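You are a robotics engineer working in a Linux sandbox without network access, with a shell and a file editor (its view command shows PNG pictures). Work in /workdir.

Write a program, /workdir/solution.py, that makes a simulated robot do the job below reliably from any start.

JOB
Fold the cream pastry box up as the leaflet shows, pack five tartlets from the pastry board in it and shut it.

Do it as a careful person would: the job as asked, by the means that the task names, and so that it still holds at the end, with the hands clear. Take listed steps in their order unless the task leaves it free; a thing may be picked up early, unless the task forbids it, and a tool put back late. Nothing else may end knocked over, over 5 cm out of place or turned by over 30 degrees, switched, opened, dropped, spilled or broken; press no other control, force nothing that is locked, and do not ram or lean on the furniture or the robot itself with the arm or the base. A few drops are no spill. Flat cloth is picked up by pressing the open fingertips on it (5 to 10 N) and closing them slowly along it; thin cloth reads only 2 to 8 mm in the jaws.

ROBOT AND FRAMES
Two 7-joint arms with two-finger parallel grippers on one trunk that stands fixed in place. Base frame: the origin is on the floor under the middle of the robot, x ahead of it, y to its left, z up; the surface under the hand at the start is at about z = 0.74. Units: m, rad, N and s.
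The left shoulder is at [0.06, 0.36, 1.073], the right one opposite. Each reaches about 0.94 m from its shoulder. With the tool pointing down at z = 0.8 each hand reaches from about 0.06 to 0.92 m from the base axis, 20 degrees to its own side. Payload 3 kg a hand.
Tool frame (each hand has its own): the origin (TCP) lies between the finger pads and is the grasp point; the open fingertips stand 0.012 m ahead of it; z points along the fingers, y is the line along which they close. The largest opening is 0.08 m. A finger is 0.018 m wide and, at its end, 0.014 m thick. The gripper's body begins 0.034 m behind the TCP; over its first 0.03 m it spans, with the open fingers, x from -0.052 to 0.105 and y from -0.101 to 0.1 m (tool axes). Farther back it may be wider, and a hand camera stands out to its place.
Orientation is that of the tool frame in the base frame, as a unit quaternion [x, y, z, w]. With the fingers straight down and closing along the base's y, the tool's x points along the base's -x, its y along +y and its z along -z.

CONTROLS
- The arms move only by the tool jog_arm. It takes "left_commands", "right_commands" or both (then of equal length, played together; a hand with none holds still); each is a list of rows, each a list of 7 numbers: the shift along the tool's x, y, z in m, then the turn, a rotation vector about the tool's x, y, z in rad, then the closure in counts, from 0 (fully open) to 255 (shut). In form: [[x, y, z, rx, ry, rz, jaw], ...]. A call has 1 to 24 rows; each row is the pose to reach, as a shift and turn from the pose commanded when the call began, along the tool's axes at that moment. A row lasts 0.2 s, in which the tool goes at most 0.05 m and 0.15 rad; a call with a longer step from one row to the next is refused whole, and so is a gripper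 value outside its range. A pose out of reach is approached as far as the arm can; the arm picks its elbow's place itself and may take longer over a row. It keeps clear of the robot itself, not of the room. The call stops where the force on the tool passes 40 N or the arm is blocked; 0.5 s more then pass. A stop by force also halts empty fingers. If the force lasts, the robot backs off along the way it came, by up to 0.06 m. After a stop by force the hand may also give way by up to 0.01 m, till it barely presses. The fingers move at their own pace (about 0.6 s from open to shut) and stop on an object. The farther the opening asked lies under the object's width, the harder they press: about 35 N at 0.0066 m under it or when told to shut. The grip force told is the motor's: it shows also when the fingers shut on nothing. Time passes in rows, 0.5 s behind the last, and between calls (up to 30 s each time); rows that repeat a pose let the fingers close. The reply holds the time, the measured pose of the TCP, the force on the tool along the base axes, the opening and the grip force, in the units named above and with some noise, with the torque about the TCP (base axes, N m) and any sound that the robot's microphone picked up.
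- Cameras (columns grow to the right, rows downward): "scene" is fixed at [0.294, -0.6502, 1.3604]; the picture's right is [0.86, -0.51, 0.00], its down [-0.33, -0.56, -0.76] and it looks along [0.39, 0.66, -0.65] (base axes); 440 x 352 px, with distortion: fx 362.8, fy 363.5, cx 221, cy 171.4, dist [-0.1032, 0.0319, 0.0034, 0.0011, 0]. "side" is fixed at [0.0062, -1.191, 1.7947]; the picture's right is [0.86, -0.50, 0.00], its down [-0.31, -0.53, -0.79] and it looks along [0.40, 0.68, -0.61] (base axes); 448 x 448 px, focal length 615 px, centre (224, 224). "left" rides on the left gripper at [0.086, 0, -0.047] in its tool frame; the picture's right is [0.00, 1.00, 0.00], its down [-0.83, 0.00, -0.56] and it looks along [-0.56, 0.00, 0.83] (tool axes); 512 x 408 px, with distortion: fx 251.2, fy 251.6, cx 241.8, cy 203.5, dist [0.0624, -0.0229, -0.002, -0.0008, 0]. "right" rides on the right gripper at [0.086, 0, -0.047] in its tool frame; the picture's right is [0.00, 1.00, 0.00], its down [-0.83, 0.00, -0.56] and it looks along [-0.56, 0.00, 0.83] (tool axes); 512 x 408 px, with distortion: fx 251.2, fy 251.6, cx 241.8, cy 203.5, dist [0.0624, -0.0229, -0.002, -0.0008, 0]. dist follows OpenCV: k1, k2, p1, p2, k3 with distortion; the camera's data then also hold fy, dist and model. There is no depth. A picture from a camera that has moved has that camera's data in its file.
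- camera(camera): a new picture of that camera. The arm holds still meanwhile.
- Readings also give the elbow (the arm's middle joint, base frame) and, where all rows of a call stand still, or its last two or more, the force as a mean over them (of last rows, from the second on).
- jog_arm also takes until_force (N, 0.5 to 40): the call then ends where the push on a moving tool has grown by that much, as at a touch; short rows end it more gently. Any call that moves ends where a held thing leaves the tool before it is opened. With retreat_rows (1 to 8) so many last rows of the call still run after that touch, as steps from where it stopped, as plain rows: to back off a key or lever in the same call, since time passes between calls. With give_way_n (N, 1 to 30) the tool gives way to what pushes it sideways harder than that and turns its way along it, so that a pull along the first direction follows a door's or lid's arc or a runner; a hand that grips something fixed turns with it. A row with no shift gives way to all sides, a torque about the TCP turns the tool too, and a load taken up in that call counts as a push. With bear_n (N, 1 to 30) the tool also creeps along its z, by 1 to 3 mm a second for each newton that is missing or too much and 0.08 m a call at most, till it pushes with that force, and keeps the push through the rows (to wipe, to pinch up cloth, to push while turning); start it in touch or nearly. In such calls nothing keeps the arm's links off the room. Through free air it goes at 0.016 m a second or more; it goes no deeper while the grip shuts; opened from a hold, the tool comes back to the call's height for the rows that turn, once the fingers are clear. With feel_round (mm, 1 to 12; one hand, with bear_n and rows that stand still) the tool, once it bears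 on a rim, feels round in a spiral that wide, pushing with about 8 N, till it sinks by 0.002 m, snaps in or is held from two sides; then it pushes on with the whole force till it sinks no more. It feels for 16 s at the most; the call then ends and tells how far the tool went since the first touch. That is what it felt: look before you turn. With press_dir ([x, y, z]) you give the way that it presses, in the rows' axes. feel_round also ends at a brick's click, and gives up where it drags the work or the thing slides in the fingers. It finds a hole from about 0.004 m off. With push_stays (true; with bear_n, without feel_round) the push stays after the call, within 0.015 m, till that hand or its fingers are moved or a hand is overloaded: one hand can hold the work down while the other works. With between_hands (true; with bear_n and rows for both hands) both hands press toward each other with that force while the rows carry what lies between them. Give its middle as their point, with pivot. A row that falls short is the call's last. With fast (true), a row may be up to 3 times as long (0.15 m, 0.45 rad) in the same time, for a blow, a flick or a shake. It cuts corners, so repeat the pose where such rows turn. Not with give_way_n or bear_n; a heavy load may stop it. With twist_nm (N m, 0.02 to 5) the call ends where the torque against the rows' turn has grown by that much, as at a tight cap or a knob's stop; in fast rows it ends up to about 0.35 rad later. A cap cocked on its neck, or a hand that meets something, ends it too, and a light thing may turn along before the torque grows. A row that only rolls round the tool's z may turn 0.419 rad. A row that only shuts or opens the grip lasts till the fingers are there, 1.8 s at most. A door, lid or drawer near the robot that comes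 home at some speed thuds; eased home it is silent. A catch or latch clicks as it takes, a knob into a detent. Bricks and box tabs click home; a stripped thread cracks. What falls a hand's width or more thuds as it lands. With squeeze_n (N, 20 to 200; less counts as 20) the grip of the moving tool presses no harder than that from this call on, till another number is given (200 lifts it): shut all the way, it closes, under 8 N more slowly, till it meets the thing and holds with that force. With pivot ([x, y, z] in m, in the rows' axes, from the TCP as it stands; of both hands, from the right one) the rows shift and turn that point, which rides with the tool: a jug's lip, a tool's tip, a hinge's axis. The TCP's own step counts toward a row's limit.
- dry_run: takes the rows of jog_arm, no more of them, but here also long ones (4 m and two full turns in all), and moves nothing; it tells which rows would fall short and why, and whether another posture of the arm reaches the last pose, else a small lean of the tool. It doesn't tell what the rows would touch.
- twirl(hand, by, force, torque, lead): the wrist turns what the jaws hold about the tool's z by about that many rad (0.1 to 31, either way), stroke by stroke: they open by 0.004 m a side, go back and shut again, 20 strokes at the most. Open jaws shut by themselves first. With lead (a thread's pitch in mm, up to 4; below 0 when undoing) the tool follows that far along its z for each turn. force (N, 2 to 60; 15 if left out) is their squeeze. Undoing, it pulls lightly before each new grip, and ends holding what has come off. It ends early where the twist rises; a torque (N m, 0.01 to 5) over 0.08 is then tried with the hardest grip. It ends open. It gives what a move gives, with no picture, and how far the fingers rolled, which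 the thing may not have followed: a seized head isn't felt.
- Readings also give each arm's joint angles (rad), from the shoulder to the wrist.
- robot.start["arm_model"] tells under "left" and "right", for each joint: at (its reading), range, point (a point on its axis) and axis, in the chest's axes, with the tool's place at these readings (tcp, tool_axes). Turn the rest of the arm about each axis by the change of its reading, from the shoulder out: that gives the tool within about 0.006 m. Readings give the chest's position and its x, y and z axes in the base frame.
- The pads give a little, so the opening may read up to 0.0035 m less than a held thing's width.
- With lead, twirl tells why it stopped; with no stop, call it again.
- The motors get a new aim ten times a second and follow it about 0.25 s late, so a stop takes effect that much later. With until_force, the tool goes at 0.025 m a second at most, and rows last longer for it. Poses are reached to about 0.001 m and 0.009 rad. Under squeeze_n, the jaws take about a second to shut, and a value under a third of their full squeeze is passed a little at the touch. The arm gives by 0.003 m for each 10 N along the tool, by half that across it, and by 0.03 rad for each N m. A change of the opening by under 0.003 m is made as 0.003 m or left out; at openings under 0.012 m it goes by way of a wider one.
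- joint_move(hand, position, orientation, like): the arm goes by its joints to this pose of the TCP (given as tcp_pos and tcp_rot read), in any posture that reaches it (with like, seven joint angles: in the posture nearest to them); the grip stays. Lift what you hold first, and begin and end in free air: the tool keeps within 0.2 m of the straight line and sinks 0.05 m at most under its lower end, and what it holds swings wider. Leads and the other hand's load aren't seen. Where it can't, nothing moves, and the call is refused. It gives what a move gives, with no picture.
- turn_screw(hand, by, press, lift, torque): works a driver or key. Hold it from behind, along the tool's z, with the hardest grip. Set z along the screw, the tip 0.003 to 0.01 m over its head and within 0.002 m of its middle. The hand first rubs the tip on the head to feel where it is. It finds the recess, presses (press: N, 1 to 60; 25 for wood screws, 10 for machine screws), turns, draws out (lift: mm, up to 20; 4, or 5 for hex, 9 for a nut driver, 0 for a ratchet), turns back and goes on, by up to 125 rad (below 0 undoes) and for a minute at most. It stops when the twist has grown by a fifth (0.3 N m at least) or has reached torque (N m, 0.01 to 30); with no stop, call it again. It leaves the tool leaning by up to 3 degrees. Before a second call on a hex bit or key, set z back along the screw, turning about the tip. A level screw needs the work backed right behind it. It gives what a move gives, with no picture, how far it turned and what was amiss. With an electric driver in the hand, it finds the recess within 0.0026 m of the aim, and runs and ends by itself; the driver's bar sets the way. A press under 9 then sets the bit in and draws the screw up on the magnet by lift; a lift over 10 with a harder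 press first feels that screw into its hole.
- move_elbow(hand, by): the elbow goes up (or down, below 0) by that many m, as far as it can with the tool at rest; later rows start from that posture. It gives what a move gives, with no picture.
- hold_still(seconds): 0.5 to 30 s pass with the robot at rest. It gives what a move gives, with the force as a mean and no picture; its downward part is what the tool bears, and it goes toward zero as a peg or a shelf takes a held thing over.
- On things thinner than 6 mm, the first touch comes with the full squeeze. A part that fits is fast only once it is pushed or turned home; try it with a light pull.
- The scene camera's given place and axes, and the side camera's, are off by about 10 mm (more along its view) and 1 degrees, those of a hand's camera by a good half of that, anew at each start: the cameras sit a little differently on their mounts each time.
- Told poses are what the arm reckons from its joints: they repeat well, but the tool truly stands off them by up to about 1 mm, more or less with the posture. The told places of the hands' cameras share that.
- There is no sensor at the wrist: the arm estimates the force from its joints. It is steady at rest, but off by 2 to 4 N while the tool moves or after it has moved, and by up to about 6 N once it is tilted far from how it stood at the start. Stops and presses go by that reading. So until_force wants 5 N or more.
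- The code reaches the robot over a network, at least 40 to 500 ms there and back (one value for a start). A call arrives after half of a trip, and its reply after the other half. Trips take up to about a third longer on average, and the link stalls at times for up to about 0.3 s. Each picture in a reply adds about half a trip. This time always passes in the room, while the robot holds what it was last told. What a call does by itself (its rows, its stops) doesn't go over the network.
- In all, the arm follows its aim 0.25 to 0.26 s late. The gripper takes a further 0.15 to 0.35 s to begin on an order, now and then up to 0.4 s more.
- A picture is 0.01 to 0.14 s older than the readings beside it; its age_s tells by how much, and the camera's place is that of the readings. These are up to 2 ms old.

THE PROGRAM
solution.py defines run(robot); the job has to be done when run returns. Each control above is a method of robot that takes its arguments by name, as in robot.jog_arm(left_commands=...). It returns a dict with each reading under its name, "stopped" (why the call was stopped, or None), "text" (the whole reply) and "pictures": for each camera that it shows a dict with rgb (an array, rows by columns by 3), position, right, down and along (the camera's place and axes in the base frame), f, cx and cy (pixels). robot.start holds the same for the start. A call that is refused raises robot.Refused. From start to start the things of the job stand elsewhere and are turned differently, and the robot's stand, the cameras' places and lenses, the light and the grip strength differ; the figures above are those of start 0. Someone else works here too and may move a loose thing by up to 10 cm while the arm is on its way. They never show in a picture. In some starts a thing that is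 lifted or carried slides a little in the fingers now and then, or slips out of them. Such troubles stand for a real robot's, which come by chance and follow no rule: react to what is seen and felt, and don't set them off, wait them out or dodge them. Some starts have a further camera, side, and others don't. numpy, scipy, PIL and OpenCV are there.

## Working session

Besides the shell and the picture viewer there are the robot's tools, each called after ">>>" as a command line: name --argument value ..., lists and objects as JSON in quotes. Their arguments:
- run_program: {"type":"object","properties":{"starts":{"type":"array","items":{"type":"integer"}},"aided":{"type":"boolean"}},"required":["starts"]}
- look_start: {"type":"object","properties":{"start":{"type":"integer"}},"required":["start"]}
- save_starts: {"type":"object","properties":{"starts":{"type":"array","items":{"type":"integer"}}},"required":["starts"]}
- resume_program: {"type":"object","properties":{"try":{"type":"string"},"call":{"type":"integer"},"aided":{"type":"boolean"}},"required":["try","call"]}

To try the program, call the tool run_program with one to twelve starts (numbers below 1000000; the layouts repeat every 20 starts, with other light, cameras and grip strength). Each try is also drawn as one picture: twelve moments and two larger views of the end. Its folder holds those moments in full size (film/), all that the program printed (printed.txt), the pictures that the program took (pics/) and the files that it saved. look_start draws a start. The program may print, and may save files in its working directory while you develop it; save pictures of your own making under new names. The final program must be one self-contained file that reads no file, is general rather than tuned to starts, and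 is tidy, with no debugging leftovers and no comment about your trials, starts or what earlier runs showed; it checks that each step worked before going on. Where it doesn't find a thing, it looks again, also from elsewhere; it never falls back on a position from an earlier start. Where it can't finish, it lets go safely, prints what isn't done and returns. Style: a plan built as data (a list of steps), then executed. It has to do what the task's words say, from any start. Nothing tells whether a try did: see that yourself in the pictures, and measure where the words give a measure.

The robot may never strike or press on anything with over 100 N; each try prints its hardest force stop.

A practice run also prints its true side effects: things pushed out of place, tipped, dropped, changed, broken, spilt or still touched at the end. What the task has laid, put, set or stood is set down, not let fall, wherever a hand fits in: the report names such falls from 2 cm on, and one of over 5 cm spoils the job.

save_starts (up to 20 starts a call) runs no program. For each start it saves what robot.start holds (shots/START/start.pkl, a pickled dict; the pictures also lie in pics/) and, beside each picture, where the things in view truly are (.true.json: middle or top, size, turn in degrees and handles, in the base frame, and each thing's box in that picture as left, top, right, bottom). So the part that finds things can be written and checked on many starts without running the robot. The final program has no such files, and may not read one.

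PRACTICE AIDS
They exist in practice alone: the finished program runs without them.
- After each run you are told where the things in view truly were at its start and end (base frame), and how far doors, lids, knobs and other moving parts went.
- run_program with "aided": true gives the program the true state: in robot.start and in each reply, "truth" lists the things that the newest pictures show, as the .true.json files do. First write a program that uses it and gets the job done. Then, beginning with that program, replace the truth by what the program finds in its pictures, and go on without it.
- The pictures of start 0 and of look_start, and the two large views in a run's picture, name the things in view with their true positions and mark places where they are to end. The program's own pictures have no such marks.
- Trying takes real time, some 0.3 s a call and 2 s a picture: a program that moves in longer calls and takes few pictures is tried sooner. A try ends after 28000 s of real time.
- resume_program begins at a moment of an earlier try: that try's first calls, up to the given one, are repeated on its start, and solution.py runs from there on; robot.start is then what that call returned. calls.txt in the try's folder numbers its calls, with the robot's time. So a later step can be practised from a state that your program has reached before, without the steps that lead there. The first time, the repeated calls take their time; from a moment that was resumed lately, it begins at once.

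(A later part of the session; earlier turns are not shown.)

View /workdir/tmp/a.png

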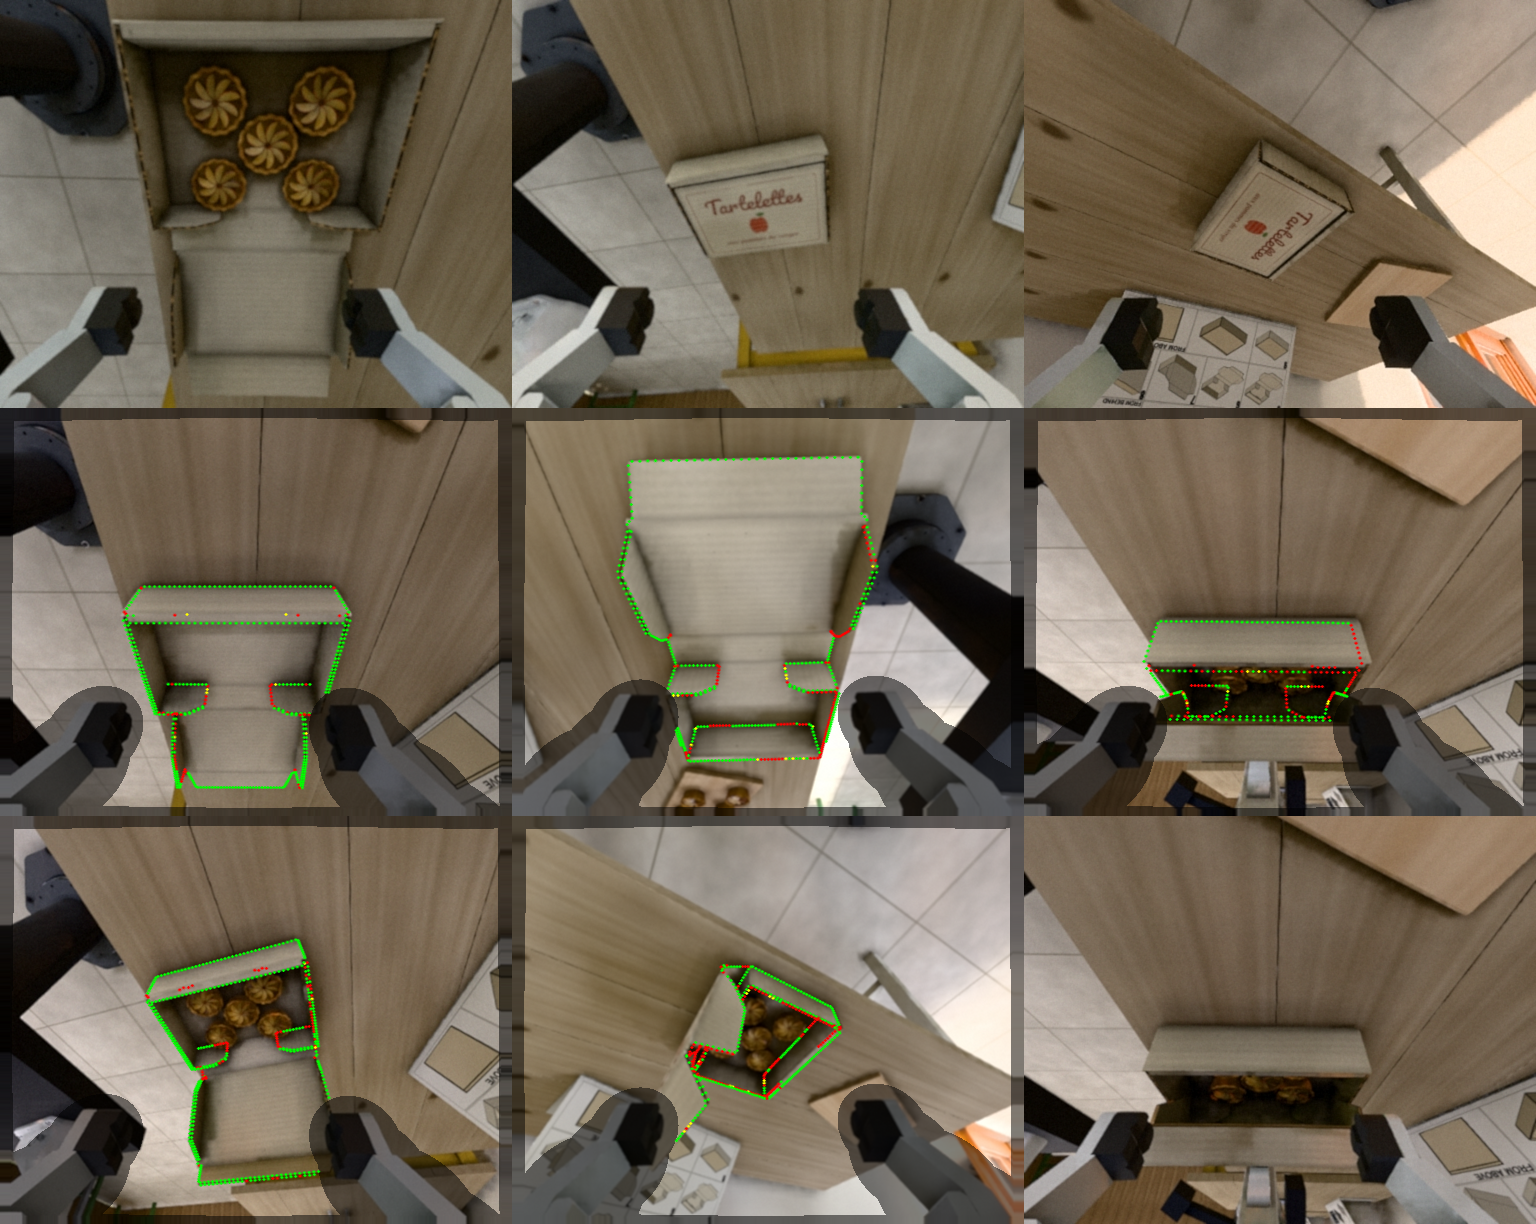

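```bash
cd /workdir && cmp solution.py tmp/final_v2.py && echo same && wc solution.py && ls
```

```text
same
 1601  9745 78862 solution.py
cfg.py
clr.py
d1.py
dev.py
e.py
e2.py
e3.py
e4.py
e5.py
e6.py
e7.py
e8.py
ed.py
f.sh
fin.py
g.sh
joints.txt
kin.py
lib0.py
mk.py
mk2.py
mkstate.py
mt.py
ops.py
pics
rep.py
runs
shots
show.sh
sim.py
solution.py
src
start0
state.txt
t1.py
tk.py
tmp
tools.py
v1.py
v10.py
v11.py
v12.py
v13.py
v14.py
v15.py
v16.py
v17.py
v18.py
v19.py
v2.py
v20.py
v21.py
v22.py
v23.py
v24.py
v25.py
v26.py
v27.py
v3.py
v4.py
v5.py
v6.py
v7.py
v8.py
v9.py
vt.py
x.py
```

>>> run_program --starts '[100,101,106,111,114,115,117,118]'

```text
start 100: the program ran to its end; ended at 883 s after 400 calls; force stops 0; side effects: none; picture: runs/072_start100/film.png
truly, at the start (base frame, m): cream pastry box middle [0.665, -0.058, 0.741], turned 169.0 degrees; tartlet middle [0.637, 0.191, 0.761], turned -83.0 degrees; cream pastry box inside top [0.665, -0.059, 0.743], turned 169.0 degrees; tartlet middle [0.717, 0.164, 0.761], turned -58.0 degrees; tartlet middle [0.557, 0.217, 0.761], turned -108.0 degrees; tartlet middle [0.702, 0.253, 0.761], turned -8.0 degrees; tartlet middle [0.622, 0.28, 0.761], turned -33.0 degrees; pastry board middle [0.65, 0.229, 0.746], turned -108.0 degrees; cream pastry box right back ear middle [0.528, -0.131, 0.741], turned to 0.0 degrees (shut 90.0, open 0.0); cream pastry box right side middle [0.546, -0.035, 0.741], turned to 0.0 degrees (shut 90.0, open 0.0); cream pastry box right front ear middle [0.565, 0.063, 0.741], turned to -0.0 degrees (shut 90.0, open 0.0); cream pastry box inner wall middle [0.694, 0.092, 0.741], turned to 0.0 degrees (shut 90.0, open 0.0); cream pastry box right lid wing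 middle [0.52, -0.228, 0.741], turned to 0.0 degrees (shut 90.0, open 0.0); cream pastry box wall top middle [0.689, 0.066, 0.741], turned to -0.0 degrees (shut 90.0, open 0.0); cream pastry box front wall middle [0.683, 0.039, 0.741], turned to -0.0 degrees (shut 90.0, open 0.0); cream pastry box back wall middle [0.646, -0.154, 0.741], turned to -0.0 degrees (shut 90.0, open 0.0)
truly, at the end (base frame, m): cream pastry box middle [0.581, -0.075, 0.741], turned 180.0 degrees; tartlet middle [0.54, -0.117, 0.752], turned 177.0 degrees; cream pastry box inside top [0.581, -0.076, 0.743], turned 180.0 degrees; tartlet middle [0.623, -0.118, 0.752], turned -116.0 degrees; tartlet middle [0.541, -0.043, 0.752], turned -157.0 degrees; tartlet middle [0.624, -0.045, 0.752], turned -90.0 degrees; tartlet middle [0.584, -0.078, 0.752], turned -42.0 degrees; pastry board middle [0.65, 0.229, 0.746], turned -108.0 degrees; cream pastry box wall top middle [0.581, -0.004, 0.79], turned to 89.7 degrees (shut 90.0, open 0.0); cream pastry box front wall middle [0.581, 0.0, 0.766], turned to 89.4 degrees (shut 90.0, open 0.0); cream pastry box inner wall middle [0.581, -0.007, 0.766], turned to 89.4 degrees (shut 90.0, open 0.0); cream pastry box left front ear middle [0.649, -0.004, 0.766], turned to 89.6 degrees (shut 90.0, open 0.0); cream pastry box lid flap middle [0.581, -0.012, 0.768], turned to 86.3 degrees (shut 90.0, open 0.0); cream pastry box right front ear middle [0.514, -0.003, 0.766], turned to 89.6 degrees (shut 90.0, open 0.0); cream pastry box back wall middle [0.58, -0.15, 0.766], turned to 87.4 degrees (shut 90.0, open 0.0); cream pastry box left back ear middle [0.65, -0.146, 0.766], turned to 89.4 degrees (shut 90.0, open 0.0)
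truly, parts that move: cream pastry box right back ear turns from 90 (shut) to 0 (open) degrees: 0 at the start, -0.9 to 155.2 on the way, 89.4 at the end; cream pastry box right side turns from 90 (shut) to 0 (open) degrees: 0 at the start, 0 to 135 on the way, 89.8 at the end; cream pastry box right front ear turns from 90 (shut) to 0 (open) degrees: -0 at the start, -1 to 151.3 on the way, 89.6 at the end; cream pastry box inner wall turns from 90 (shut) to 0 (open) degrees: 0 at the start, 0 to 109.2 on the way, 89.4 at the end; cream pastry box right lid wing turns from 90 (shut) to 0 (open) degrees: 0 at the start, 0 to 154.9 on the way, 90.6 at the end; cream pastry box wall top turns from 90 (shut) to 0 (open) degrees: -0 at the start, -0 to 97.5 on the way, 89.7 at the end; cream pastry box front wall turns from 90 (shut) to 0 (open) degrees: -0 at the start, -0.1 to 91.3 on the way, 89.4 at the end; cream pastry box back wall turns from 90 (shut) to 0 (open) degrees: -0 at the start, -0.5 to 90.5 on the way, 87.4 at the end
Done: the box is folded, packed and shut.

start 101: the program ran to its end; ended at 814 s after 439 calls; force stops 0; side effects: none; picture: runs/072_start101/film.png
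truly, at the start (base frame, m): cream pastry box middle [0.592, -0.176, 0.741], turned 169.0 degrees; tartlet middle [0.627, 0.204, 0.761], turned -88.0 degrees; cream pastry box inside top [0.591, -0.177, 0.743], turned 169.0 degrees; tartlet middle [0.697, 0.261, 0.761], turned -13.0 degrees; tartlet middle [0.704, 0.171, 0.761], turned -63.0 degrees; tartlet middle [0.62, 0.294, 0.761], turned -38.0 degrees; tartlet middle [0.549, 0.238, 0.761], turned -113.0 degrees; cream pastry box left side middle [0.71, -0.199, 0.741], turned to 0.0 degrees (shut 90.0, open 0.0); pastry board middle [0.642, 0.241, 0.746], turned -113.0 degrees; cream pastry box left back ear middle [0.691, -0.295, 0.741], turned to 0.0 degrees (shut 90.0, open 0.0); cream pastry box back wall middle [0.573, -0.272, 0.741], turned to -0.0 degrees (shut 90.0, open 0.0); cream pastry box left front ear middle [0.729, -0.101, 0.741], turned to -0.0 degrees (shut 90.0, open 0.0); cream pastry box front wall middle [0.611, -0.079, 0.741], turned to -0.0 degrees (shut 90.0, open 0.0); cream pastry box left lid wing middle [0.662, -0.388, 0.741], turned to 0.0 degrees (shut 90.0, open 0.0); cream pastry box lid middle [0.555, -0.363, 0.741], turned to 0.0 degrees (shut 90.0, open 0.0); cream pastry box wall top middle [0.616, -0.052, 0.741], turned to -0.0 degrees (shut 90.0, open 0.0)
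truly, at the end (base frame, m): cream pastry box middle [0.585, -0.085, 0.741], turned -179.0 degrees; tartlet middle [0.543, -0.127, 0.752], turned 170.0 degrees; cream pastry box inside top [0.585, -0.087, 0.743], turned -179.0 degrees; tartlet middle [0.628, -0.126, 0.752], turned -163.0 degrees; tartlet middle [0.627, -0.053, 0.752], turned -94.0 degrees; tartlet middle [0.588, -0.087, 0.752], turned -46.0 degrees; pastry board middle [0.642, 0.241, 0.746], turned -113.0 degrees; cream pastry box wall top middle [0.584, -0.014, 0.789], turned to 93.8 degrees (shut 90.0, open 0.0); cream pastry box front wall middle [0.584, -0.011, 0.766], turned to 89.4 degrees (shut 90.0, open 0.0); cream pastry box inner wall middle [0.584, -0.018, 0.765], turned to 85.3 degrees (shut 90.0, open 0.0); cream pastry box left front ear middle [0.651, -0.013, 0.766], turned to 89.6 degrees (shut 90.0, open 0.0); cream pastry box lid flap middle [0.584, -0.023, 0.767], turned to 86.0 degrees (shut 90.0, open 0.0); cream pastry box right front ear middle [0.516, -0.016, 0.766], turned to 89.6 degrees (shut 90.0, open 0.0); cream pastry box back wall middle [0.586, -0.161, 0.766], turned to 87.4 degrees (shut 90.0, open 0.0); cream pastry box left back ear middle [0.656, -0.155, 0.766], turned to 89.4 degrees (shut 90.0, open 0.0); cream pastry box right back ear middle [0.517, -0.158, 0.766], turned to 89.4 degrees (shut 90.0, open 0.0)
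truly, parts that move: cream pastry box left side turns from 90 (shut) to 0 (open) degrees: 0 at the start, 0 to 135.6 on the way, 89.9 at the end; cream pastry box left back ear turns from 90 (shut) to 0 (open) degrees: 0 at the start, -1.7 to 153.2 on the way, 89.4 at the end; cream pastry box back wall turns from 90 (shut) to 0 (open) degrees: -0 at the start, -0.8 to 90.5 on the way, 87.4 at the end; cream pastry box left front ear turns from 90 (shut) to 0 (open) degrees: -0 at the start, -1.6 to 151.5 on the way, 89.6 at the end; cream pastry box front wall turns from 90 (shut) to 0 (open) degrees: -0 at the start, -0 to 91.2 on the way, 89.4 at the end; cream pastry box left lid wing turns from 90 (shut) to 0 (open) degrees: 0 at the start, 0 to 155.3 on the way, 90.4 at the end; cream pastry box lid turns from 90 (shut) to 0 (open) degrees: 0 at the start, -0.2 to 93.7 on the way, 93.7 at the end; cream pastry box wall top turns from 90 (shut) to 0 (open) degrees: -0 at the start, -0 to 97.4 on the way, 93.8 at the end
pack tartlet 2: the tartlet is not in the fingers
Done: the box is folded, packed and shut.

start 106: the program ran to its end; ended at 1026 s after 439 calls; force stops 0; side effects: none; picture: runs/072_start106/film.png
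truly, at the start (base frame, m): cream pastry box middle [0.706, -0.226, 0.741], turned 119.0 degrees; tartlet middle [0.812, 0.155, 0.761], turned -165.0 degrees; cream pastry box inside top [0.704, -0.226, 0.743], turned 119.0 degrees; tartlet middle [0.739, 0.114, 0.761], turned -140.0 degrees; tartlet middle [0.809, 0.246, 0.761], turned 120.0 degrees; tartlet middle [0.736, 0.204, 0.761], turned 145.0 degrees; tartlet middle [0.663, 0.163, 0.761], turned 170.0 degrees; cream pastry box right lid wing middle [0.482, -0.224, 0.741], turned to 0.0 degrees (shut 90.0, open 0.0); cream pastry box right back ear middle [0.561, -0.168, 0.741], turned to 0.0 degrees (shut 90.0, open 0.0); cream pastry box lid middle [0.539, -0.319, 0.741], turned to -0.0 degrees (shut 90.0, open 0.0); cream pastry box back wall middle [0.62, -0.274, 0.741], turned to -0.0 degrees (shut 90.0, open 0.0); cream pastry box right side middle [0.647, -0.12, 0.741], turned to 0.0 degrees (shut 90.0, open 0.0); cream pastry box lid flap middle [0.462, -0.362, 0.741], turned to -0.0 degrees (shut 90.0, open 0.0); cream pastry box left lid wing middle [0.59, -0.417, 0.741], turned to 0.0 degrees (shut 90.0, open 0.0); pastry board middle [0.756, 0.169, 0.746], turned 120.0 degrees; cream pastry box left back ear middle [0.679, -0.378, 0.741], turned to 0.0 degrees (shut 90.0, open 0.0)
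truly, at the end (base frame, m): cream pastry box middle [0.625, -0.084, 0.741], turned -175.0 degrees; tartlet middle [0.588, -0.13, 0.752], turned 166.0 degrees; cream pastry box inside top [0.625, -0.086, 0.743], turned -175.0 degrees; tartlet middle [0.672, -0.121, 0.752], turned 74.0 degrees; tartlet middle [0.581, -0.058, 0.752], turned 155.0 degrees; tartlet middle [0.665, -0.05, 0.752], turned 44.0 degrees; tartlet middle [0.627, -0.088, 0.752], turned -145.0 degrees; pastry board middle [0.756, 0.169, 0.746], turned 120.0 degrees; cream pastry box wall top middle [0.619, -0.014, 0.789], turned to 91.0 degrees (shut 90.0, open 0.0); cream pastry box front wall middle [0.618, -0.01, 0.766], turned to 89.4 degrees (shut 90.0, open 0.0); cream pastry box inner wall middle [0.619, -0.017, 0.766], turned to 88.2 degrees (shut 90.0, open 0.0); cream pastry box lid flap middle [0.62, -0.022, 0.769], turned to 86.6 degrees (shut 90.0, open 0.0); cream pastry box left front ear middle [0.686, -0.007, 0.766], turned to 89.6 degrees (shut 90.0, open 0.0); cream pastry box right front ear middle [0.552, -0.02, 0.765], turned to 89.6 degrees (shut 90.0, open 0.0); cream pastry box back wall middle [0.632, -0.159, 0.766], turned to 87.4 degrees (shut 90.0, open 0.0); cream pastry box right back ear middle [0.563, -0.161, 0.765], turned to 89.5 degrees (shut 90.0, open 0.0)
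truly, parts that move: cream pastry box right lid wing turns from 90 (shut) to 0 (open) degrees: 0 at the start, 0 to 152.1 on the way, 89.1 at the end; cream pastry box right back ear turns from 90 (shut) to 0 (open) degrees: 0 at the start, -1.3 to 156.6 on the way, 89.5 at the end; cream pastry box lid turns from 90 (shut) to 0 (open) degrees: -0 at the start, -0.2 to 93 on the way, 93 at the end; cream pastry box back wall turns from 90 (shut) to 0 (open) degrees: -0 at the start, -0.7 to 90.5 on the way, 87.4 at the end; cream pastry box right side turns from 90 (shut) to 0 (open) degrees: 0 at the start, -1.7 to 135.3 on the way, 91.4 at the end; cream pastry box lid flap turns from 90 (shut) to 0 (open) degrees: -0 at the start, -0 to 99.2 on the way, 86.6 at the end; cream pastry box left lid wing turns from 90 (shut) to 0 (open) degrees: 0 at the start, 0 to 153 on the way, 89.3 at the end; cream pastry box left back ear turns from 90 (shut) to 0 (open) degrees: 0 at the start, -1.3 to 154.6 on the way, 89.4 at the end
Done: the box is folded, packed and shut.

start 111: the program ran to its end; ended at 938 s after 426 calls; force stops 0; side effects: none; picture: runs/072_start111/film.png
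truly, at the start (base frame, m): cream pastry box middle [0.693, -0.293, 0.741], turned -163.0 degrees; tartlet middle [0.698, 0.109, 0.761], turned -128.0 degrees; cream pastry box inside top [0.694, -0.294, 0.743], turned -163.0 degrees; tartlet middle [0.777, 0.153, 0.761], turned -78.0 degrees; tartlet middle [0.696, 0.193, 0.761], turned -153.0 degrees; tartlet middle [0.775, 0.237, 0.761], turned -103.0 degrees; tartlet middle [0.694, 0.276, 0.761], turned -178.0 degrees; cream pastry box wall top middle [0.657, -0.172, 0.741], turned to -0.0 degrees (shut 90.0, open 0.0); cream pastry box inner wall middle [0.649, -0.147, 0.741], turned to 0.0 degrees (shut 90.0, open 0.0); cream pastry box front wall middle [0.665, -0.199, 0.741], turned to -0.0 degrees (shut 90.0, open 0.0); cream pastry box right front ear middle [0.549, -0.232, 0.741], turned to -0.0 degrees (shut 90.0, open 0.0); cream pastry box right side middle [0.578, -0.328, 0.741], turned to 0.0 degrees (shut 90.0, open 0.0); cream pastry box left front ear middle [0.78, -0.162, 0.741], turned to -0.0 degrees (shut 90.0, open 0.0); cream pastry box left side middle [0.809, -0.258, 0.741], turned to 0.0 degrees (shut 90.0, open 0.0); cream pastry box back wall middle [0.722, -0.387, 0.741], turned to -0.0 degrees (shut 90.0, open 0.0); cream pastry box right back ear middle [0.606, -0.421, 0.741], turned to 0.0 degrees (shut 90.0, open 0.0)
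truly, at the end (base frame, m): cream pastry box middle [0.621, -0.08, 0.741], turned 180.0 degrees; tartlet middle [0.58, -0.12, 0.752], turned 129.0 degrees; cream pastry box inside top [0.621, -0.082, 0.743], turned 180.0 degrees; tartlet middle [0.664, -0.121, 0.752], turned 131.0 degrees; tartlet middle [0.58, -0.048, 0.752], turned 163.0 degrees; tartlet middle [0.664, -0.051, 0.752], turned -154.0 degrees; tartlet middle [0.624, -0.084, 0.752], turned -62.0 degrees; pastry board middle [0.736, 0.194, 0.746], turned -178.0 degrees; cream pastry box wall top middle [0.621, -0.009, 0.79], turned to 89.1 degrees (shut 90.0, open 0.0); cream pastry box front wall middle [0.621, -0.006, 0.766], turned to 89.4 degrees (shut 90.0, open 0.0); cream pastry box inner wall middle [0.621, -0.013, 0.766], turned to 90.0 degrees (shut 90.0, open 0.0); cream pastry box right front ear middle [0.554, -0.009, 0.765], turned to 89.6 degrees (shut 90.0, open 0.0); cream pastry box lid flap middle [0.621, -0.018, 0.768], turned to 86.2 degrees (shut 90.0, open 0.0); cream pastry box left front ear middle [0.689, -0.01, 0.766], turned to 89.6 degrees (shut 90.0, open 0.0); cream pastry box back wall middle [0.621, -0.155, 0.766], turned to 87.4 degrees (shut 90.0, open 0.0); cream pastry box left back ear middle [0.69, -0.152, 0.766], turned to 89.4 degrees (shut 90.0, open 0.0)
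truly, parts that move: cream pastry box wall top turns from 90 (shut) to 0 (open) degrees: -0 at the start, -0 to 97.4 on the way, 89.1 at the end; cream pastry box inner wall turns from 90 (shut) to 0 (open) degrees: 0 at the start, 0 to 110.3 on the way, 90 at the end; cream pastry box front wall turns from 90 (shut) to 0 (open) degrees: -0 at the start, -0 to 91.2 on the way, 89.4 at the end; cream pastry box right front ear turns from 90 (shut) to 0 (open) degrees: -0 at the start, -0.9 to 151.5 on the way, 89.6 at the end; cream pastry box right side turns from 90 (shut) to 0 (open) degrees: 0 at the start, -1.3 to 135 on the way, 90.9 at the end; cream pastry box left front ear turns from 90 (shut) to 0 (open) degrees: -0 at the start, -1.1 to 151.9 on the way, 89.6 at the end; cream pastry box left side turns from 90 (shut) to 0 (open) degrees: 0 at the start, 0 to 135.1 on the way, 89.2 at the end; cream pastry box back wall turns from 90 (shut) to 0 (open) degrees: -0 at the start, -0.3 to 90.6 on the way, 87.4 at the end
raise the front wall and roll the inner wall over: the front wall rests at 58 degrees, the wall top + inner wall rests at 107 degrees
Done: the box is folded, packed and shut.

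start 114: the program ran to its end; ended at 756 s after 403 calls; force stops 0; side effects: none; picture: runs/072_start114/film.png
truly, at the start (base frame, m): cream pastry box middle [0.679, -0.044, 0.741], turned 176.0 degrees; tartlet middle [0.591, 0.275, 0.761], turned 111.0 degrees; cream pastry box inside top [0.679, -0.046, 0.743], turned 176.0 degrees; tartlet middle [0.63, 0.356, 0.761], turned 61.0 degrees; tartlet middle [0.541, 0.343, 0.761], turned 136.0 degrees; tartlet middle [0.581, 0.424, 0.761], turned 86.0 degrees; tartlet middle [0.68, 0.289, 0.761], turned 36.0 degrees; cream pastry box right side middle [0.558, -0.035, 0.741], turned to 0.0 degrees (shut 90.0, open 0.0); cream pastry box right back ear middle [0.551, -0.133, 0.741], turned to 0.0 degrees (shut 90.0, open 0.0); cream pastry box right front ear middle [0.566, 0.065, 0.741], turned to -0.0 degrees (shut 90.0, open 0.0); cream pastry box right lid wing middle [0.554, -0.23, 0.741], turned to 0.0 degrees (shut 90.0, open 0.0); pastry board middle [0.598, 0.333, 0.746], turned 36.0 degrees; cream pastry box back wall middle [0.671, -0.142, 0.741], turned to -0.0 degrees (shut 90.0, open 0.0); cream pastry box front wall middle [0.686, 0.054, 0.741], turned to -0.0 degrees (shut 90.0, open 0.0); cream pastry box wall top middle [0.688, 0.081, 0.741], turned to -0.0 degrees (shut 90.0, open 0.0); cream pastry box lid middle [0.664, -0.235, 0.741], turned to 0.0 degrees (shut 90.0, open 0.0)
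truly, at the end (base frame, m): cream pastry box middle [0.584, -0.082, 0.741], turned -178.0 degrees; tartlet middle [0.543, -0.125, 0.752], turned 50.0 degrees; cream pastry box inside top [0.584, -0.084, 0.743], turned -178.0 degrees; tartlet middle [0.627, -0.122, 0.752], turned -9.0 degrees; tartlet middle [0.541, -0.053, 0.752], turned 32.0 degrees; tartlet middle [0.625, -0.051, 0.752], turned -27.0 degrees; tartlet middle [0.585, -0.085, 0.752], turned 45.0 degrees; pastry board middle [0.598, 0.333, 0.746], turned 36.0 degrees; cream pastry box wall top middle [0.581, -0.011, 0.79], turned to 89.7 degrees (shut 90.0, open 0.0); cream pastry box front wall middle [0.581, -0.008, 0.766], turned to 89.4 degrees (shut 90.0, open 0.0); cream pastry box left front ear middle [0.649, -0.009, 0.766], turned to 89.6 degrees (shut 90.0, open 0.0); cream pastry box inner wall middle [0.581, -0.015, 0.766], turned to 89.5 degrees (shut 90.0, open 0.0); cream pastry box lid flap middle [0.582, -0.02, 0.766], turned to 85.6 degrees (shut 90.0, open 0.0); cream pastry box right front ear middle [0.514, -0.014, 0.766], turned to 89.6 degrees (shut 90.0, open 0.0); cream pastry box back wall middle [0.586, -0.157, 0.766], turned to 87.5 degrees (shut 90.0, open 0.0); cream pastry box left back ear middle [0.656, -0.151, 0.766], turned to 89.4 degrees (shut 90.0, open 0.0)
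truly, parts that move: cream pastry box right side turns from 90 (shut) to 0 (open) degrees: 0 at the start, 0 to 136.1 on the way, 90 at the end; cream pastry box right back ear turns from 90 (shut) to 0 (open) degrees: 0 at the start, -2.3 to 153.9 on the way, 89.4 at the end; cream pastry box right front ear turns from 90 (shut) to 0 (open) degrees: -0 at the start, -2.2 to 152.2 on the way, 89.6 at the end; cream pastry box right lid wing turns from 90 (shut) to 0 (open) degrees: 0 at the start, 0 to 155.6 on the way, 90.5 at the end; cream pastry box back wall turns from 90 (shut) to 0 (open) degrees: -0 at the start, -0.6 to 90.5 on the way, 87.5 at the end; cream pastry box front wall turns from 90 (shut) to 0 (open) degrees: -0 at the start, -0 to 91.3 on the way, 89.4 at the end; cream pastry box wall top turns from 90 (shut) to 0 (open) degrees: -0 at the start, -0 to 97.7 on the way, 89.7 at the end; cream pastry box lid turns from 90 (shut) to 0 (open) degrees: 0 at the start, -0.2 to 94 on the way, 94 at the end
Done: the box is folded, packed and shut.

start 115: the program ran to its end; ended at 868 s after 419 calls; force stops 0; side effects: none; picture: runs/072_start115/film.png
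truly, at the start (base frame, m): cream pastry box middle [0.684, -0.161, 0.741], turned -151.0 degrees; tartlet middle [0.732, 0.258, 0.761], turned -112.0 degrees; cream pastry box inside top [0.684, -0.163, 0.743], turned -151.0 degrees; tartlet middle [0.819, 0.282, 0.761], turned -37.0 degrees; tartlet middle [0.762, 0.343, 0.761], turned -62.0 degrees; tartlet middle [0.79, 0.197, 0.761], turned -87.0 degrees; tartlet middle [0.675, 0.319, 0.761], turned -137.0 degrees; cream pastry box right front ear middle [0.53, -0.133, 0.741], turned to -0.0 degrees (shut 90.0, open 0.0); cream pastry box right side middle [0.578, -0.221, 0.741], turned to 0.0 degrees (shut 90.0, open 0.0); cream pastry box front wall middle [0.635, -0.076, 0.741], turned to -0.0 degrees (shut 90.0, open 0.0); cream pastry box wall top middle [0.622, -0.052, 0.741], turned to -0.0 degrees (shut 90.0, open 0.0); cream pastry box inner wall middle [0.609, -0.028, 0.741], turned to 0.0 degrees (shut 90.0, open 0.0); cream pastry box right back ear middle [0.627, -0.306, 0.741], turned to 0.0 degrees (shut 90.0, open 0.0); cream pastry box back wall middle [0.732, -0.247, 0.741], turned to -0.0 degrees (shut 90.0, open 0.0); pastry board middle [0.761, 0.285, 0.746], turned -137.0 degrees; cream pastry box left front ear middle [0.74, -0.015, 0.741], turned to -0.0 degrees (shut 90.0, open 0.0)
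truly, at the end (base frame, m): cream pastry box middle [0.622, -0.077, 0.741], turned -180.0 degrees; cream pastry box inside top [0.622, -0.079, 0.743], turned -180.0 degrees; tartlet middle [0.664, -0.118, 0.752], turned 167.0 degrees; tartlet middle [0.579, -0.047, 0.752], turned -150.0 degrees; tartlet middle [0.664, -0.047, 0.752], turned -164.0 degrees; tartlet middle [0.624, -0.079, 0.752], turned -31.0 degrees; cream pastry box wall top middle [0.621, -0.006, 0.789], turned to 92.0 degrees (shut 90.0, open 0.0); pastry board middle [0.761, 0.285, 0.746], turned -137.0 degrees; cream pastry box front wall middle [0.621, -0.003, 0.766], turned to 89.4 degrees (shut 90.0, open 0.0); cream pastry box inner wall middle [0.621, -0.01, 0.766], turned to 87.1 degrees (shut 90.0, open 0.0); cream pastry box right front ear middle [0.554, -0.006, 0.765], turned to 89.6 degrees (shut 90.0, open 0.0); cream pastry box lid flap middle [0.621, -0.014, 0.769], turned to 86.7 degrees (shut 90.0, open 0.0); cream pastry box left front ear middle [0.689, -0.006, 0.766], turned to 89.6 degrees (shut 90.0, open 0.0); cream pastry box back wall middle [0.622, -0.152, 0.766], turned to 87.3 degrees (shut 90.0, open 0.0); cream pastry box right back ear middle [0.553, -0.148, 0.765], turned to 89.4 degrees (shut 90.0, open 0.0); cream pastry box left back ear middle [0.692, -0.147, 0.766], turned to 89.4 degrees (shut 90.0, open 0.0)
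truly, parts that move: cream pastry box right front ear turns from 90 (shut) to 0 (open) degrees: -0 at the start, -0 to 154.2 on the way, 89.6 at the end; cream pastry box right side turns from 90 (shut) to 0 (open) degrees: 0 at the start, -0.7 to 133.1 on the way, 90.6 at the end; cream pastry box front wall turns from 90 (shut) to 0 (open) degrees: -0 at the start, -0.2 to 91 on the way, 89.4 at the end; cream pastry box wall top turns from 90 (shut) to 0 (open) degrees: -0 at the start, -0 to 97.8 on the way, 92 at the end; cream pastry box inner wall turns from 90 (shut) to 0 (open) degrees: 0 at the start, 0 to 106.2 on the way, 87.1 at the end; cream pastry box right back ear turns from 90 (shut) to 0 (open) degrees: 0 at the start, 0 to 154.4 on the way, 89.4 at the end; cream pastry box back wall turns from 90 (shut) to 0 (open) degrees: -0 at the start, -0.7 to 90.5 on the way, 87.3 at the end; cream pastry box left front ear turns from 90 (shut) to 0 (open) degrees: -0 at the start, -2.6 to 151.6 on the way, 89.6 at the end
raise the far side: the pad slid off the edge
Done: the box is folded, packed and shut.

start 117: the program ran to its end; ended at 905 s after 486 calls; force stops 1, the hardest at 40 N; side effects: none; picture: runs/072_start117/film.png
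truly, at the start (base frame, m): cream pastry box middle [0.642, -0.057, 0.741], turned 144.0 degrees; tartlet middle [0.745, 0.205, 0.761], turned -60.0 degrees; cream pastry box inside top [0.641, -0.059, 0.743], turned 144.0 degrees; tartlet middle [0.666, 0.234, 0.761], turned -85.0 degrees; tartlet middle [0.655, 0.324, 0.761], turned -35.0 degrees; tartlet middle [0.733, 0.295, 0.761], turned -10.0 degrees; tartlet middle [0.588, 0.263, 0.761], turned -110.0 degrees; cream pastry box back wall middle [0.584, -0.137, 0.741], turned to -0.0 degrees (shut 90.0, open 0.0); cream pastry box left back ear middle [0.682, -0.207, 0.741], turned to 0.0 degrees (shut 90.0, open 0.0); cream pastry box lid middle [0.529, -0.212, 0.741], turned to -0.0 degrees (shut 90.0, open 0.0); cream pastry box left side middle [0.739, -0.128, 0.741], turned to 0.0 degrees (shut 90.0, open 0.0); cream pastry box left lid wing middle [0.617, -0.279, 0.741], turned to 0.0 degrees (shut 90.0, open 0.0); cream pastry box right back ear middle [0.487, -0.066, 0.741], turned to 0.0 degrees (shut 90.0, open 0.0); cream pastry box right lid wing middle [0.438, -0.15, 0.741], turned to 0.0 degrees (shut 90.0, open 0.0); cream pastry box lid flap middle [0.477, -0.284, 0.741], turned to 0.0 degrees (shut 90.0, open 0.0); cream pastry box right side middle [0.544, 0.013, 0.741], turned to 0.0 degrees (shut 90.0, open 0.0)
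truly, at the end (base frame, m): cream pastry box middle [0.574, -0.073, 0.741], turned -177.0 degrees; tartlet middle [0.536, -0.117, 0.752], turned 173.0 degrees; cream pastry box inside top [0.575, -0.075, 0.743], turned -177.0 degrees; tartlet middle [0.62, -0.113, 0.752], turned -119.0 degrees; tartlet middle [0.532, -0.046, 0.752], turned -160.0 degrees; tartlet middle [0.616, -0.042, 0.752], turned -92.0 degrees; tartlet middle [0.577, -0.078, 0.752], turned -45.0 degrees; pastry board middle [0.68, 0.272, 0.746], turned -110.0 degrees; cream pastry box wall top middle [0.571, -0.002, 0.79], turned to 88.8 degrees (shut 90.0, open 0.0); cream pastry box front wall middle [0.57, 0.001, 0.766], turned to 89.4 degrees (shut 90.0, open 0.0); cream pastry box left front ear middle [0.638, 0.001, 0.766], turned to 89.6 degrees (shut 90.0, open 0.0); cream pastry box inner wall middle [0.571, -0.006, 0.766], turned to 90.4 degrees (shut 90.0, open 0.0); cream pastry box lid flap middle [0.571, -0.011, 0.77], turned to 87.0 degrees (shut 90.0, open 0.0); cream pastry box right front ear middle [0.503, -0.006, 0.766], turned to 89.6 degrees (shut 90.0, open 0.0); cream pastry box back wall middle [0.578, -0.148, 0.766], turned to 87.3 degrees (shut 90.0, open 0.0); cream pastry box left back ear middle [0.648, -0.141, 0.766], turned to 89.4 degrees (shut 90.0, open 0.0)
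truly, parts that move: cream pastry box back wall turns from 90 (shut) to 0 (open) degrees: -0 at the start, -0.7 to 90.5 on the way, 87.3 at the end; cream pastry box left back ear turns from 90 (shut) to 0 (open) degrees: 0 at the start, -0.9 to 154.1 on the way, 89.4 at the end; cream pastry box lid turns from 90 (shut) to 0 (open) degrees: -0 at the start, -0.2 to 92.6 on the way, 92.6 at the end; cream pastry box left side turns from 90 (shut) to 0 (open) degrees: 0 at the start, 0 to 134.9 on the way, 89.1 at the end; cream pastry box left lid wing turns from 90 (shut) to 0 (open) degrees: 0 at the start, 0 to 155 on the way, 89.9 at the end; cream pastry box right back ear turns from 90 (shut) to 0 (open) degrees: 0 at the start, -2.2 to 157.8 on the way, 89.4 at the end; cream pastry box right lid wing turns from 90 (shut) to 0 (open) degrees: 0 at the start, 0 to 153.3 on the way, 89.3 at the end; cream pastry box lid flap turns from 90 (shut) to 0 (open) degrees: 0 at the start, 0 to 96.9 on the way, 87 at the end
lay the blank square: stopped in row 15 (right hand): the force on the tool passed its limit at 40 N (the readings are from after the stop); the commanded pose is now the measured one
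raise the far side: the pad slid off the edge
fold the far front ear in: the far front ear rests at 72 degrees
Done: the box is folded, packed and shut.

start 118: the program ran to its end; ended at 235 s after 143 calls; force stops 1, the hardest at 97 N; side effects: tart box on the floor; picture: runs/072_start118/film.png
truly, at the start (base frame, m): cream pastry box middle [0.638, -0.123, 0.741], turned -162.0 degrees; tartlet middle [0.753, 0.302, 0.761], turned 32.0 degrees; cream pastry box inside top [0.639, -0.125, 0.743], turned -162.0 degrees; tartlet middle [0.638, 0.207, 0.761], turned 57.0 degrees; tartlet middle [0.701, 0.142, 0.761], turned -18.0 degrees; tartlet middle [0.727, 0.222, 0.761], turned 7.0 degrees; tartlet middle [0.664, 0.287, 0.761], turned 82.0 degrees; cream pastry box right side middle [0.523, -0.16, 0.741], turned to 0.0 degrees (shut 90.0, open 0.0); pastry board middle [0.689, 0.235, 0.746], turned -18.0 degrees; cream pastry box back wall middle [0.668, -0.217, 0.741], turned to -0.0 degrees (shut 90.0, open 0.0); cream pastry box right back ear middle [0.553, -0.253, 0.741], turned to 0.0 degrees (shut 90.0, open 0.0); cream pastry box front wall middle [0.609, -0.029, 0.741], turned to -0.0 degrees (shut 90.0, open 0.0); cream pastry box right front ear middle [0.493, -0.064, 0.741], turned to -0.0 degrees (shut 90.0, open 0.0); cream pastry box lid middle [0.696, -0.305, 0.741], turned to 0.0 degrees (shut 90.0, open 0.0); cream pastry box right lid wing middle [0.592, -0.342, 0.741], turned to 0.0 degrees (shut 90.0, open 0.0); cream pastry box wall top middle [0.6, -0.003, 0.741], turned to -0.0 degrees (shut 90.0, open 0.0)
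truly, at the end (base frame, m): cream pastry box middle [0.392, -0.262, 0.028], turned 47.0 degrees; tartlet middle [0.753, 0.302, 0.761], turned 32.0 degrees; tartlet middle [0.638, 0.207, 0.761], turned 57.0 degrees; tartlet middle [0.701, 0.142, 0.761], turned -18.0 degrees; tartlet middle [0.727, 0.222, 0.761], turned 7.0 degrees; tartlet middle [0.664, 0.287, 0.761], turned 82.0 degrees; pastry board middle [0.689, 0.235, 0.746], turned -18.0 degrees
truly, parts that move: cream pastry box right side turns from 90 (shut) to 0 (open) degrees: 0 at the start, -1.7 to 72.9 on the way, 38.8 at the end; cream pastry box back wall turns from 90 (shut) to 0 (open) degrees: -0 at the start, -0 to -0 on the way, -0 at the end; cream pastry box right back ear turns from 90 (shut) to 0 (open) degrees: 0 at the start, 0 to 0 on the way, 0 at the end; cream pastry box front wall turns from 90 (shut) to 0 (open) degrees: -0 at the start, -0.5 to -0 on the way, -0.5 at the end; cream pastry box right front ear turns from 90 (shut) to 0 (open) degrees: -0 at the start, -0 to 0.1 on the way, 0.1 at the end; cream pastry box lid turns from 90 (shut) to 0 (open) degrees: 0 at the start, 0 to 0 on the way, 0 at the end; cream pastry box right lid wing turns from 90 (shut) to 0 (open) degrees: 0 at the start, 0 to 0 on the way, 0 at the end; cream pastry box wall top turns from 90 (shut) to 0 (open) degrees: -0 at the start, -0 to 0.5 on the way, 0.5 at the end
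fold the far side up: stopped in row 3 (left hand): the force on the tool passed its limit at 97 N (the readings are from after the stop); the commanded pose is now the measured one
fold the far side up: the box is not to be seen
fold the far side up: the box is not to be seen
fold the far side up: a pose is out of reach
Not done: fold the far side up; fold the near side up; fold the near back ear in; fold the far back ear in; fold the near front ear in; fold the far front ear in; raise the front wall and roll the inner wall over; press the tabs into their slots; move the tray within reach; crease the back wall and the lid; fold the far wing in; fold the near wing in; fold the flap in; move the tray wholly onto the table; pack tartlet 1; pack tartlet 2; pack tartlet 3; pack tartlet 4; pack tartlet 5; shut the lid
```

View /workdir/runs/072_start118/film.png

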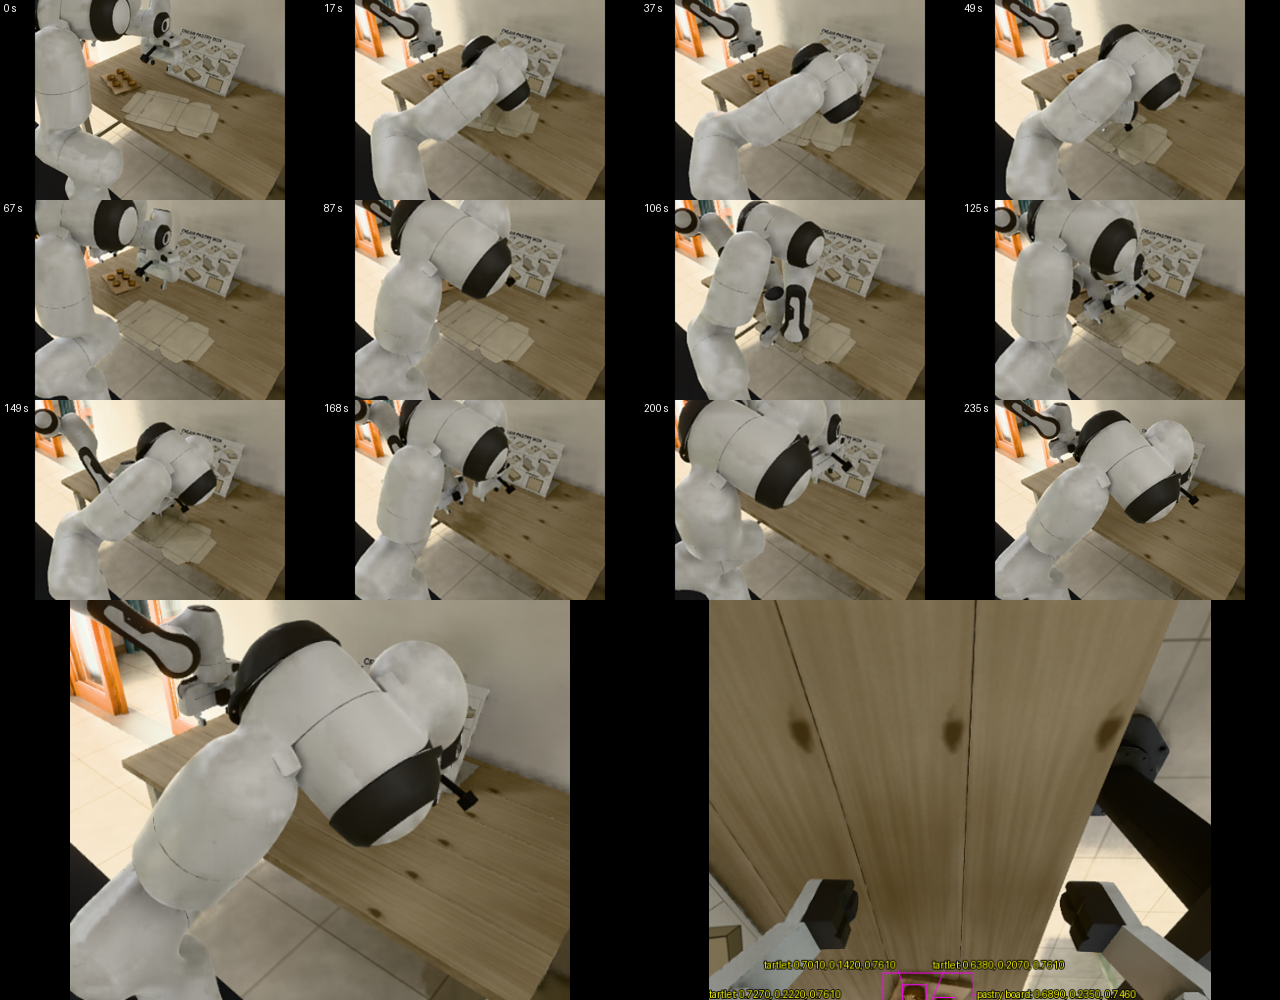

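```bash
cd /workdir && ls runs/072_start118 runs/072_start118/pics | head -120 && cat runs/072_start118/printed.txt && cut -c1-260 runs/072_start118/calls.txt | sed -n 30,110p
```

```text
runs/072_start118:
calls.txt
film
film.png
pics
printed.txt
solution.py

runs/072_start118/pics:
000_left.json
000_left.png
000_right.json
000_right.png
000_scene.json
000_scene.png
000_side.json
000_side.png
002_left.json
002_left.png
003_right.json
003_right.png
009_right.json
009_right.png
015_right.json
015_right.png
017_right.json
017_right.png
025_right.json
025_right.png
033_right.json
033_right.png
041_right.json
041_right.png
043_right.json
043_right.png
045_right.json
045_right.png
048_right.json
048_right.png
051_right.json
051_right.png
056_left.json
056_left.png
058_left.json
058_left.png
061_left.json
061_left.png
066_right.json
066_right.png
073_right.json
073_right.png
078_right.json
078_right.png
090_left.json
090_left.png
091_right.json
091_right.png
096_right.json
096_right.png
112_left.json
112_left.png
113_right.json
113_right.png
117_right.json
117_right.png
125_left.json
125_left.png
126_right.json
126_right.png
128_left.json
128_left.png
129_right.json
129_right.png
132_left.json
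132_left.png
133_right.json
133_right.png
141_left.json
141_left.png
142_right.json
142_right.png
144_left.json
144_left.png
145_right.json
145_right.png
147_left.json
147_left.png
148_right.json
148_right.png
156_left.json
156_left.png
157_right.json
157_right.png
159_left.json
159_left.png
160_right.json
160_right.png
163_left.json
163_left.png
164_right.json
164_right.png
166_right.json
166_right.png
fold the far side up: stopped in row 3 (left hand): the force on the tool passed its limit at 97 N (the readings are from after the stop); the commanded pose is now the measured one
fold the far side up: the box is not to be seen
fold the far side up: the box is not to be seen
fold the far side up: a pose is out of reach
Not done: fold the far side up; fold the near side up; fold the near back ear in; fold the far back ear in; fold the near front ear in; fold the far front ear in; raise the front wall and roll the inner wall over; press the tabs into their slots; move the tray within reach; crease the back wall and the lid; fold the far wing in; fold the near wing in; fold the flap in; move the tray wholly onto the table; pack tartlet 1; pack tartlet 2; pack tartlet 3; pack tartlet 4; pack tartlet 5; shut the lid
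30 53.1 s jog_arm
31 55.2 s jog_arm
32 55.3 s camera
33 56.8 s jog_arm
34 56.9 s camera
35 58.4 s jog_arm
36 58.6 s camera
37 61.5 s jog_arm
38 61.6 s camera
39 67.0 s jog_arm
40 67.1 s camera
41 70.5 s jog_arm
42 73.1 s joint_move
43 75.2 s jog_arm
44 75.3 s camera
45 77.4 s jog_arm
46 77.6 s camera
47 80.1 s jog_arm
48 80.2 s camera
49 82.9 s jog_arm
50 84.0 s joint_move
51 87.4 s jog_arm
52 87.6 s camera
53 90.1 s jog_arm
54 91.6 s jog_arm
55 92.8 s jog_arm
56 94.0 s jog_arm
57 96.1 s jog_arm
58 96.2 s camera
59 99.7 s jog_arm
60 101.6 s jog_arm
61 102.6 s jog_arm
62 102.8 s camera
63 106.1 s jog_arm
64 108.8 s jog_arm
65 109.6 s jog_arm
66 111.8 s jog_arm
67 115.5 s hold_still
68 118.7 s jog_arm
69 119.9 s jog_arm
70 122.0 s jog_arm
71 122.1 s camera
72 122.3 s camera
73 125.2 s jog_arm
74 127.0 s jog_arm
75 128.1 s jog_arm
76 128.2 s camera
77 131.5 s jog_arm
78 133.8 s jog_arm
79 135.6 s jog_arm
80 138.2 s hold_still
81 139.5 s jog_arm
82 141.3 s jog_arm
83 143.6 s jog_arm
84 145.8 s jog_arm
85 149.4 s hold_still
86 152.5 s jog_arm
87 153.7 s jog_arm
88 155.8 s jog_arm
89 155.9 s camera
90 156.2 s camera
91 158.9 s jog_arm
92 160.9 s jog_arm
93 161.0 s camera
94 162.6 s jog_arm
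95 164.2 s hold_still
96 165.5 s jog_arm
97 168.1 s jog_arm
98 170.3 s jog_arm
99 172.0 s jog_arm
100 172.1 s camera
101 172.3 s camera
102 174.5 s jog_arm
103 174.6 s camera
104 174.8 s camera
105 177.5 s jog_arm
106 177.6 s camera
107 177.9 s camera
108 182.1 s jog_arm
109 183.7 s hold_still
110 184.9 s jog_arm
```

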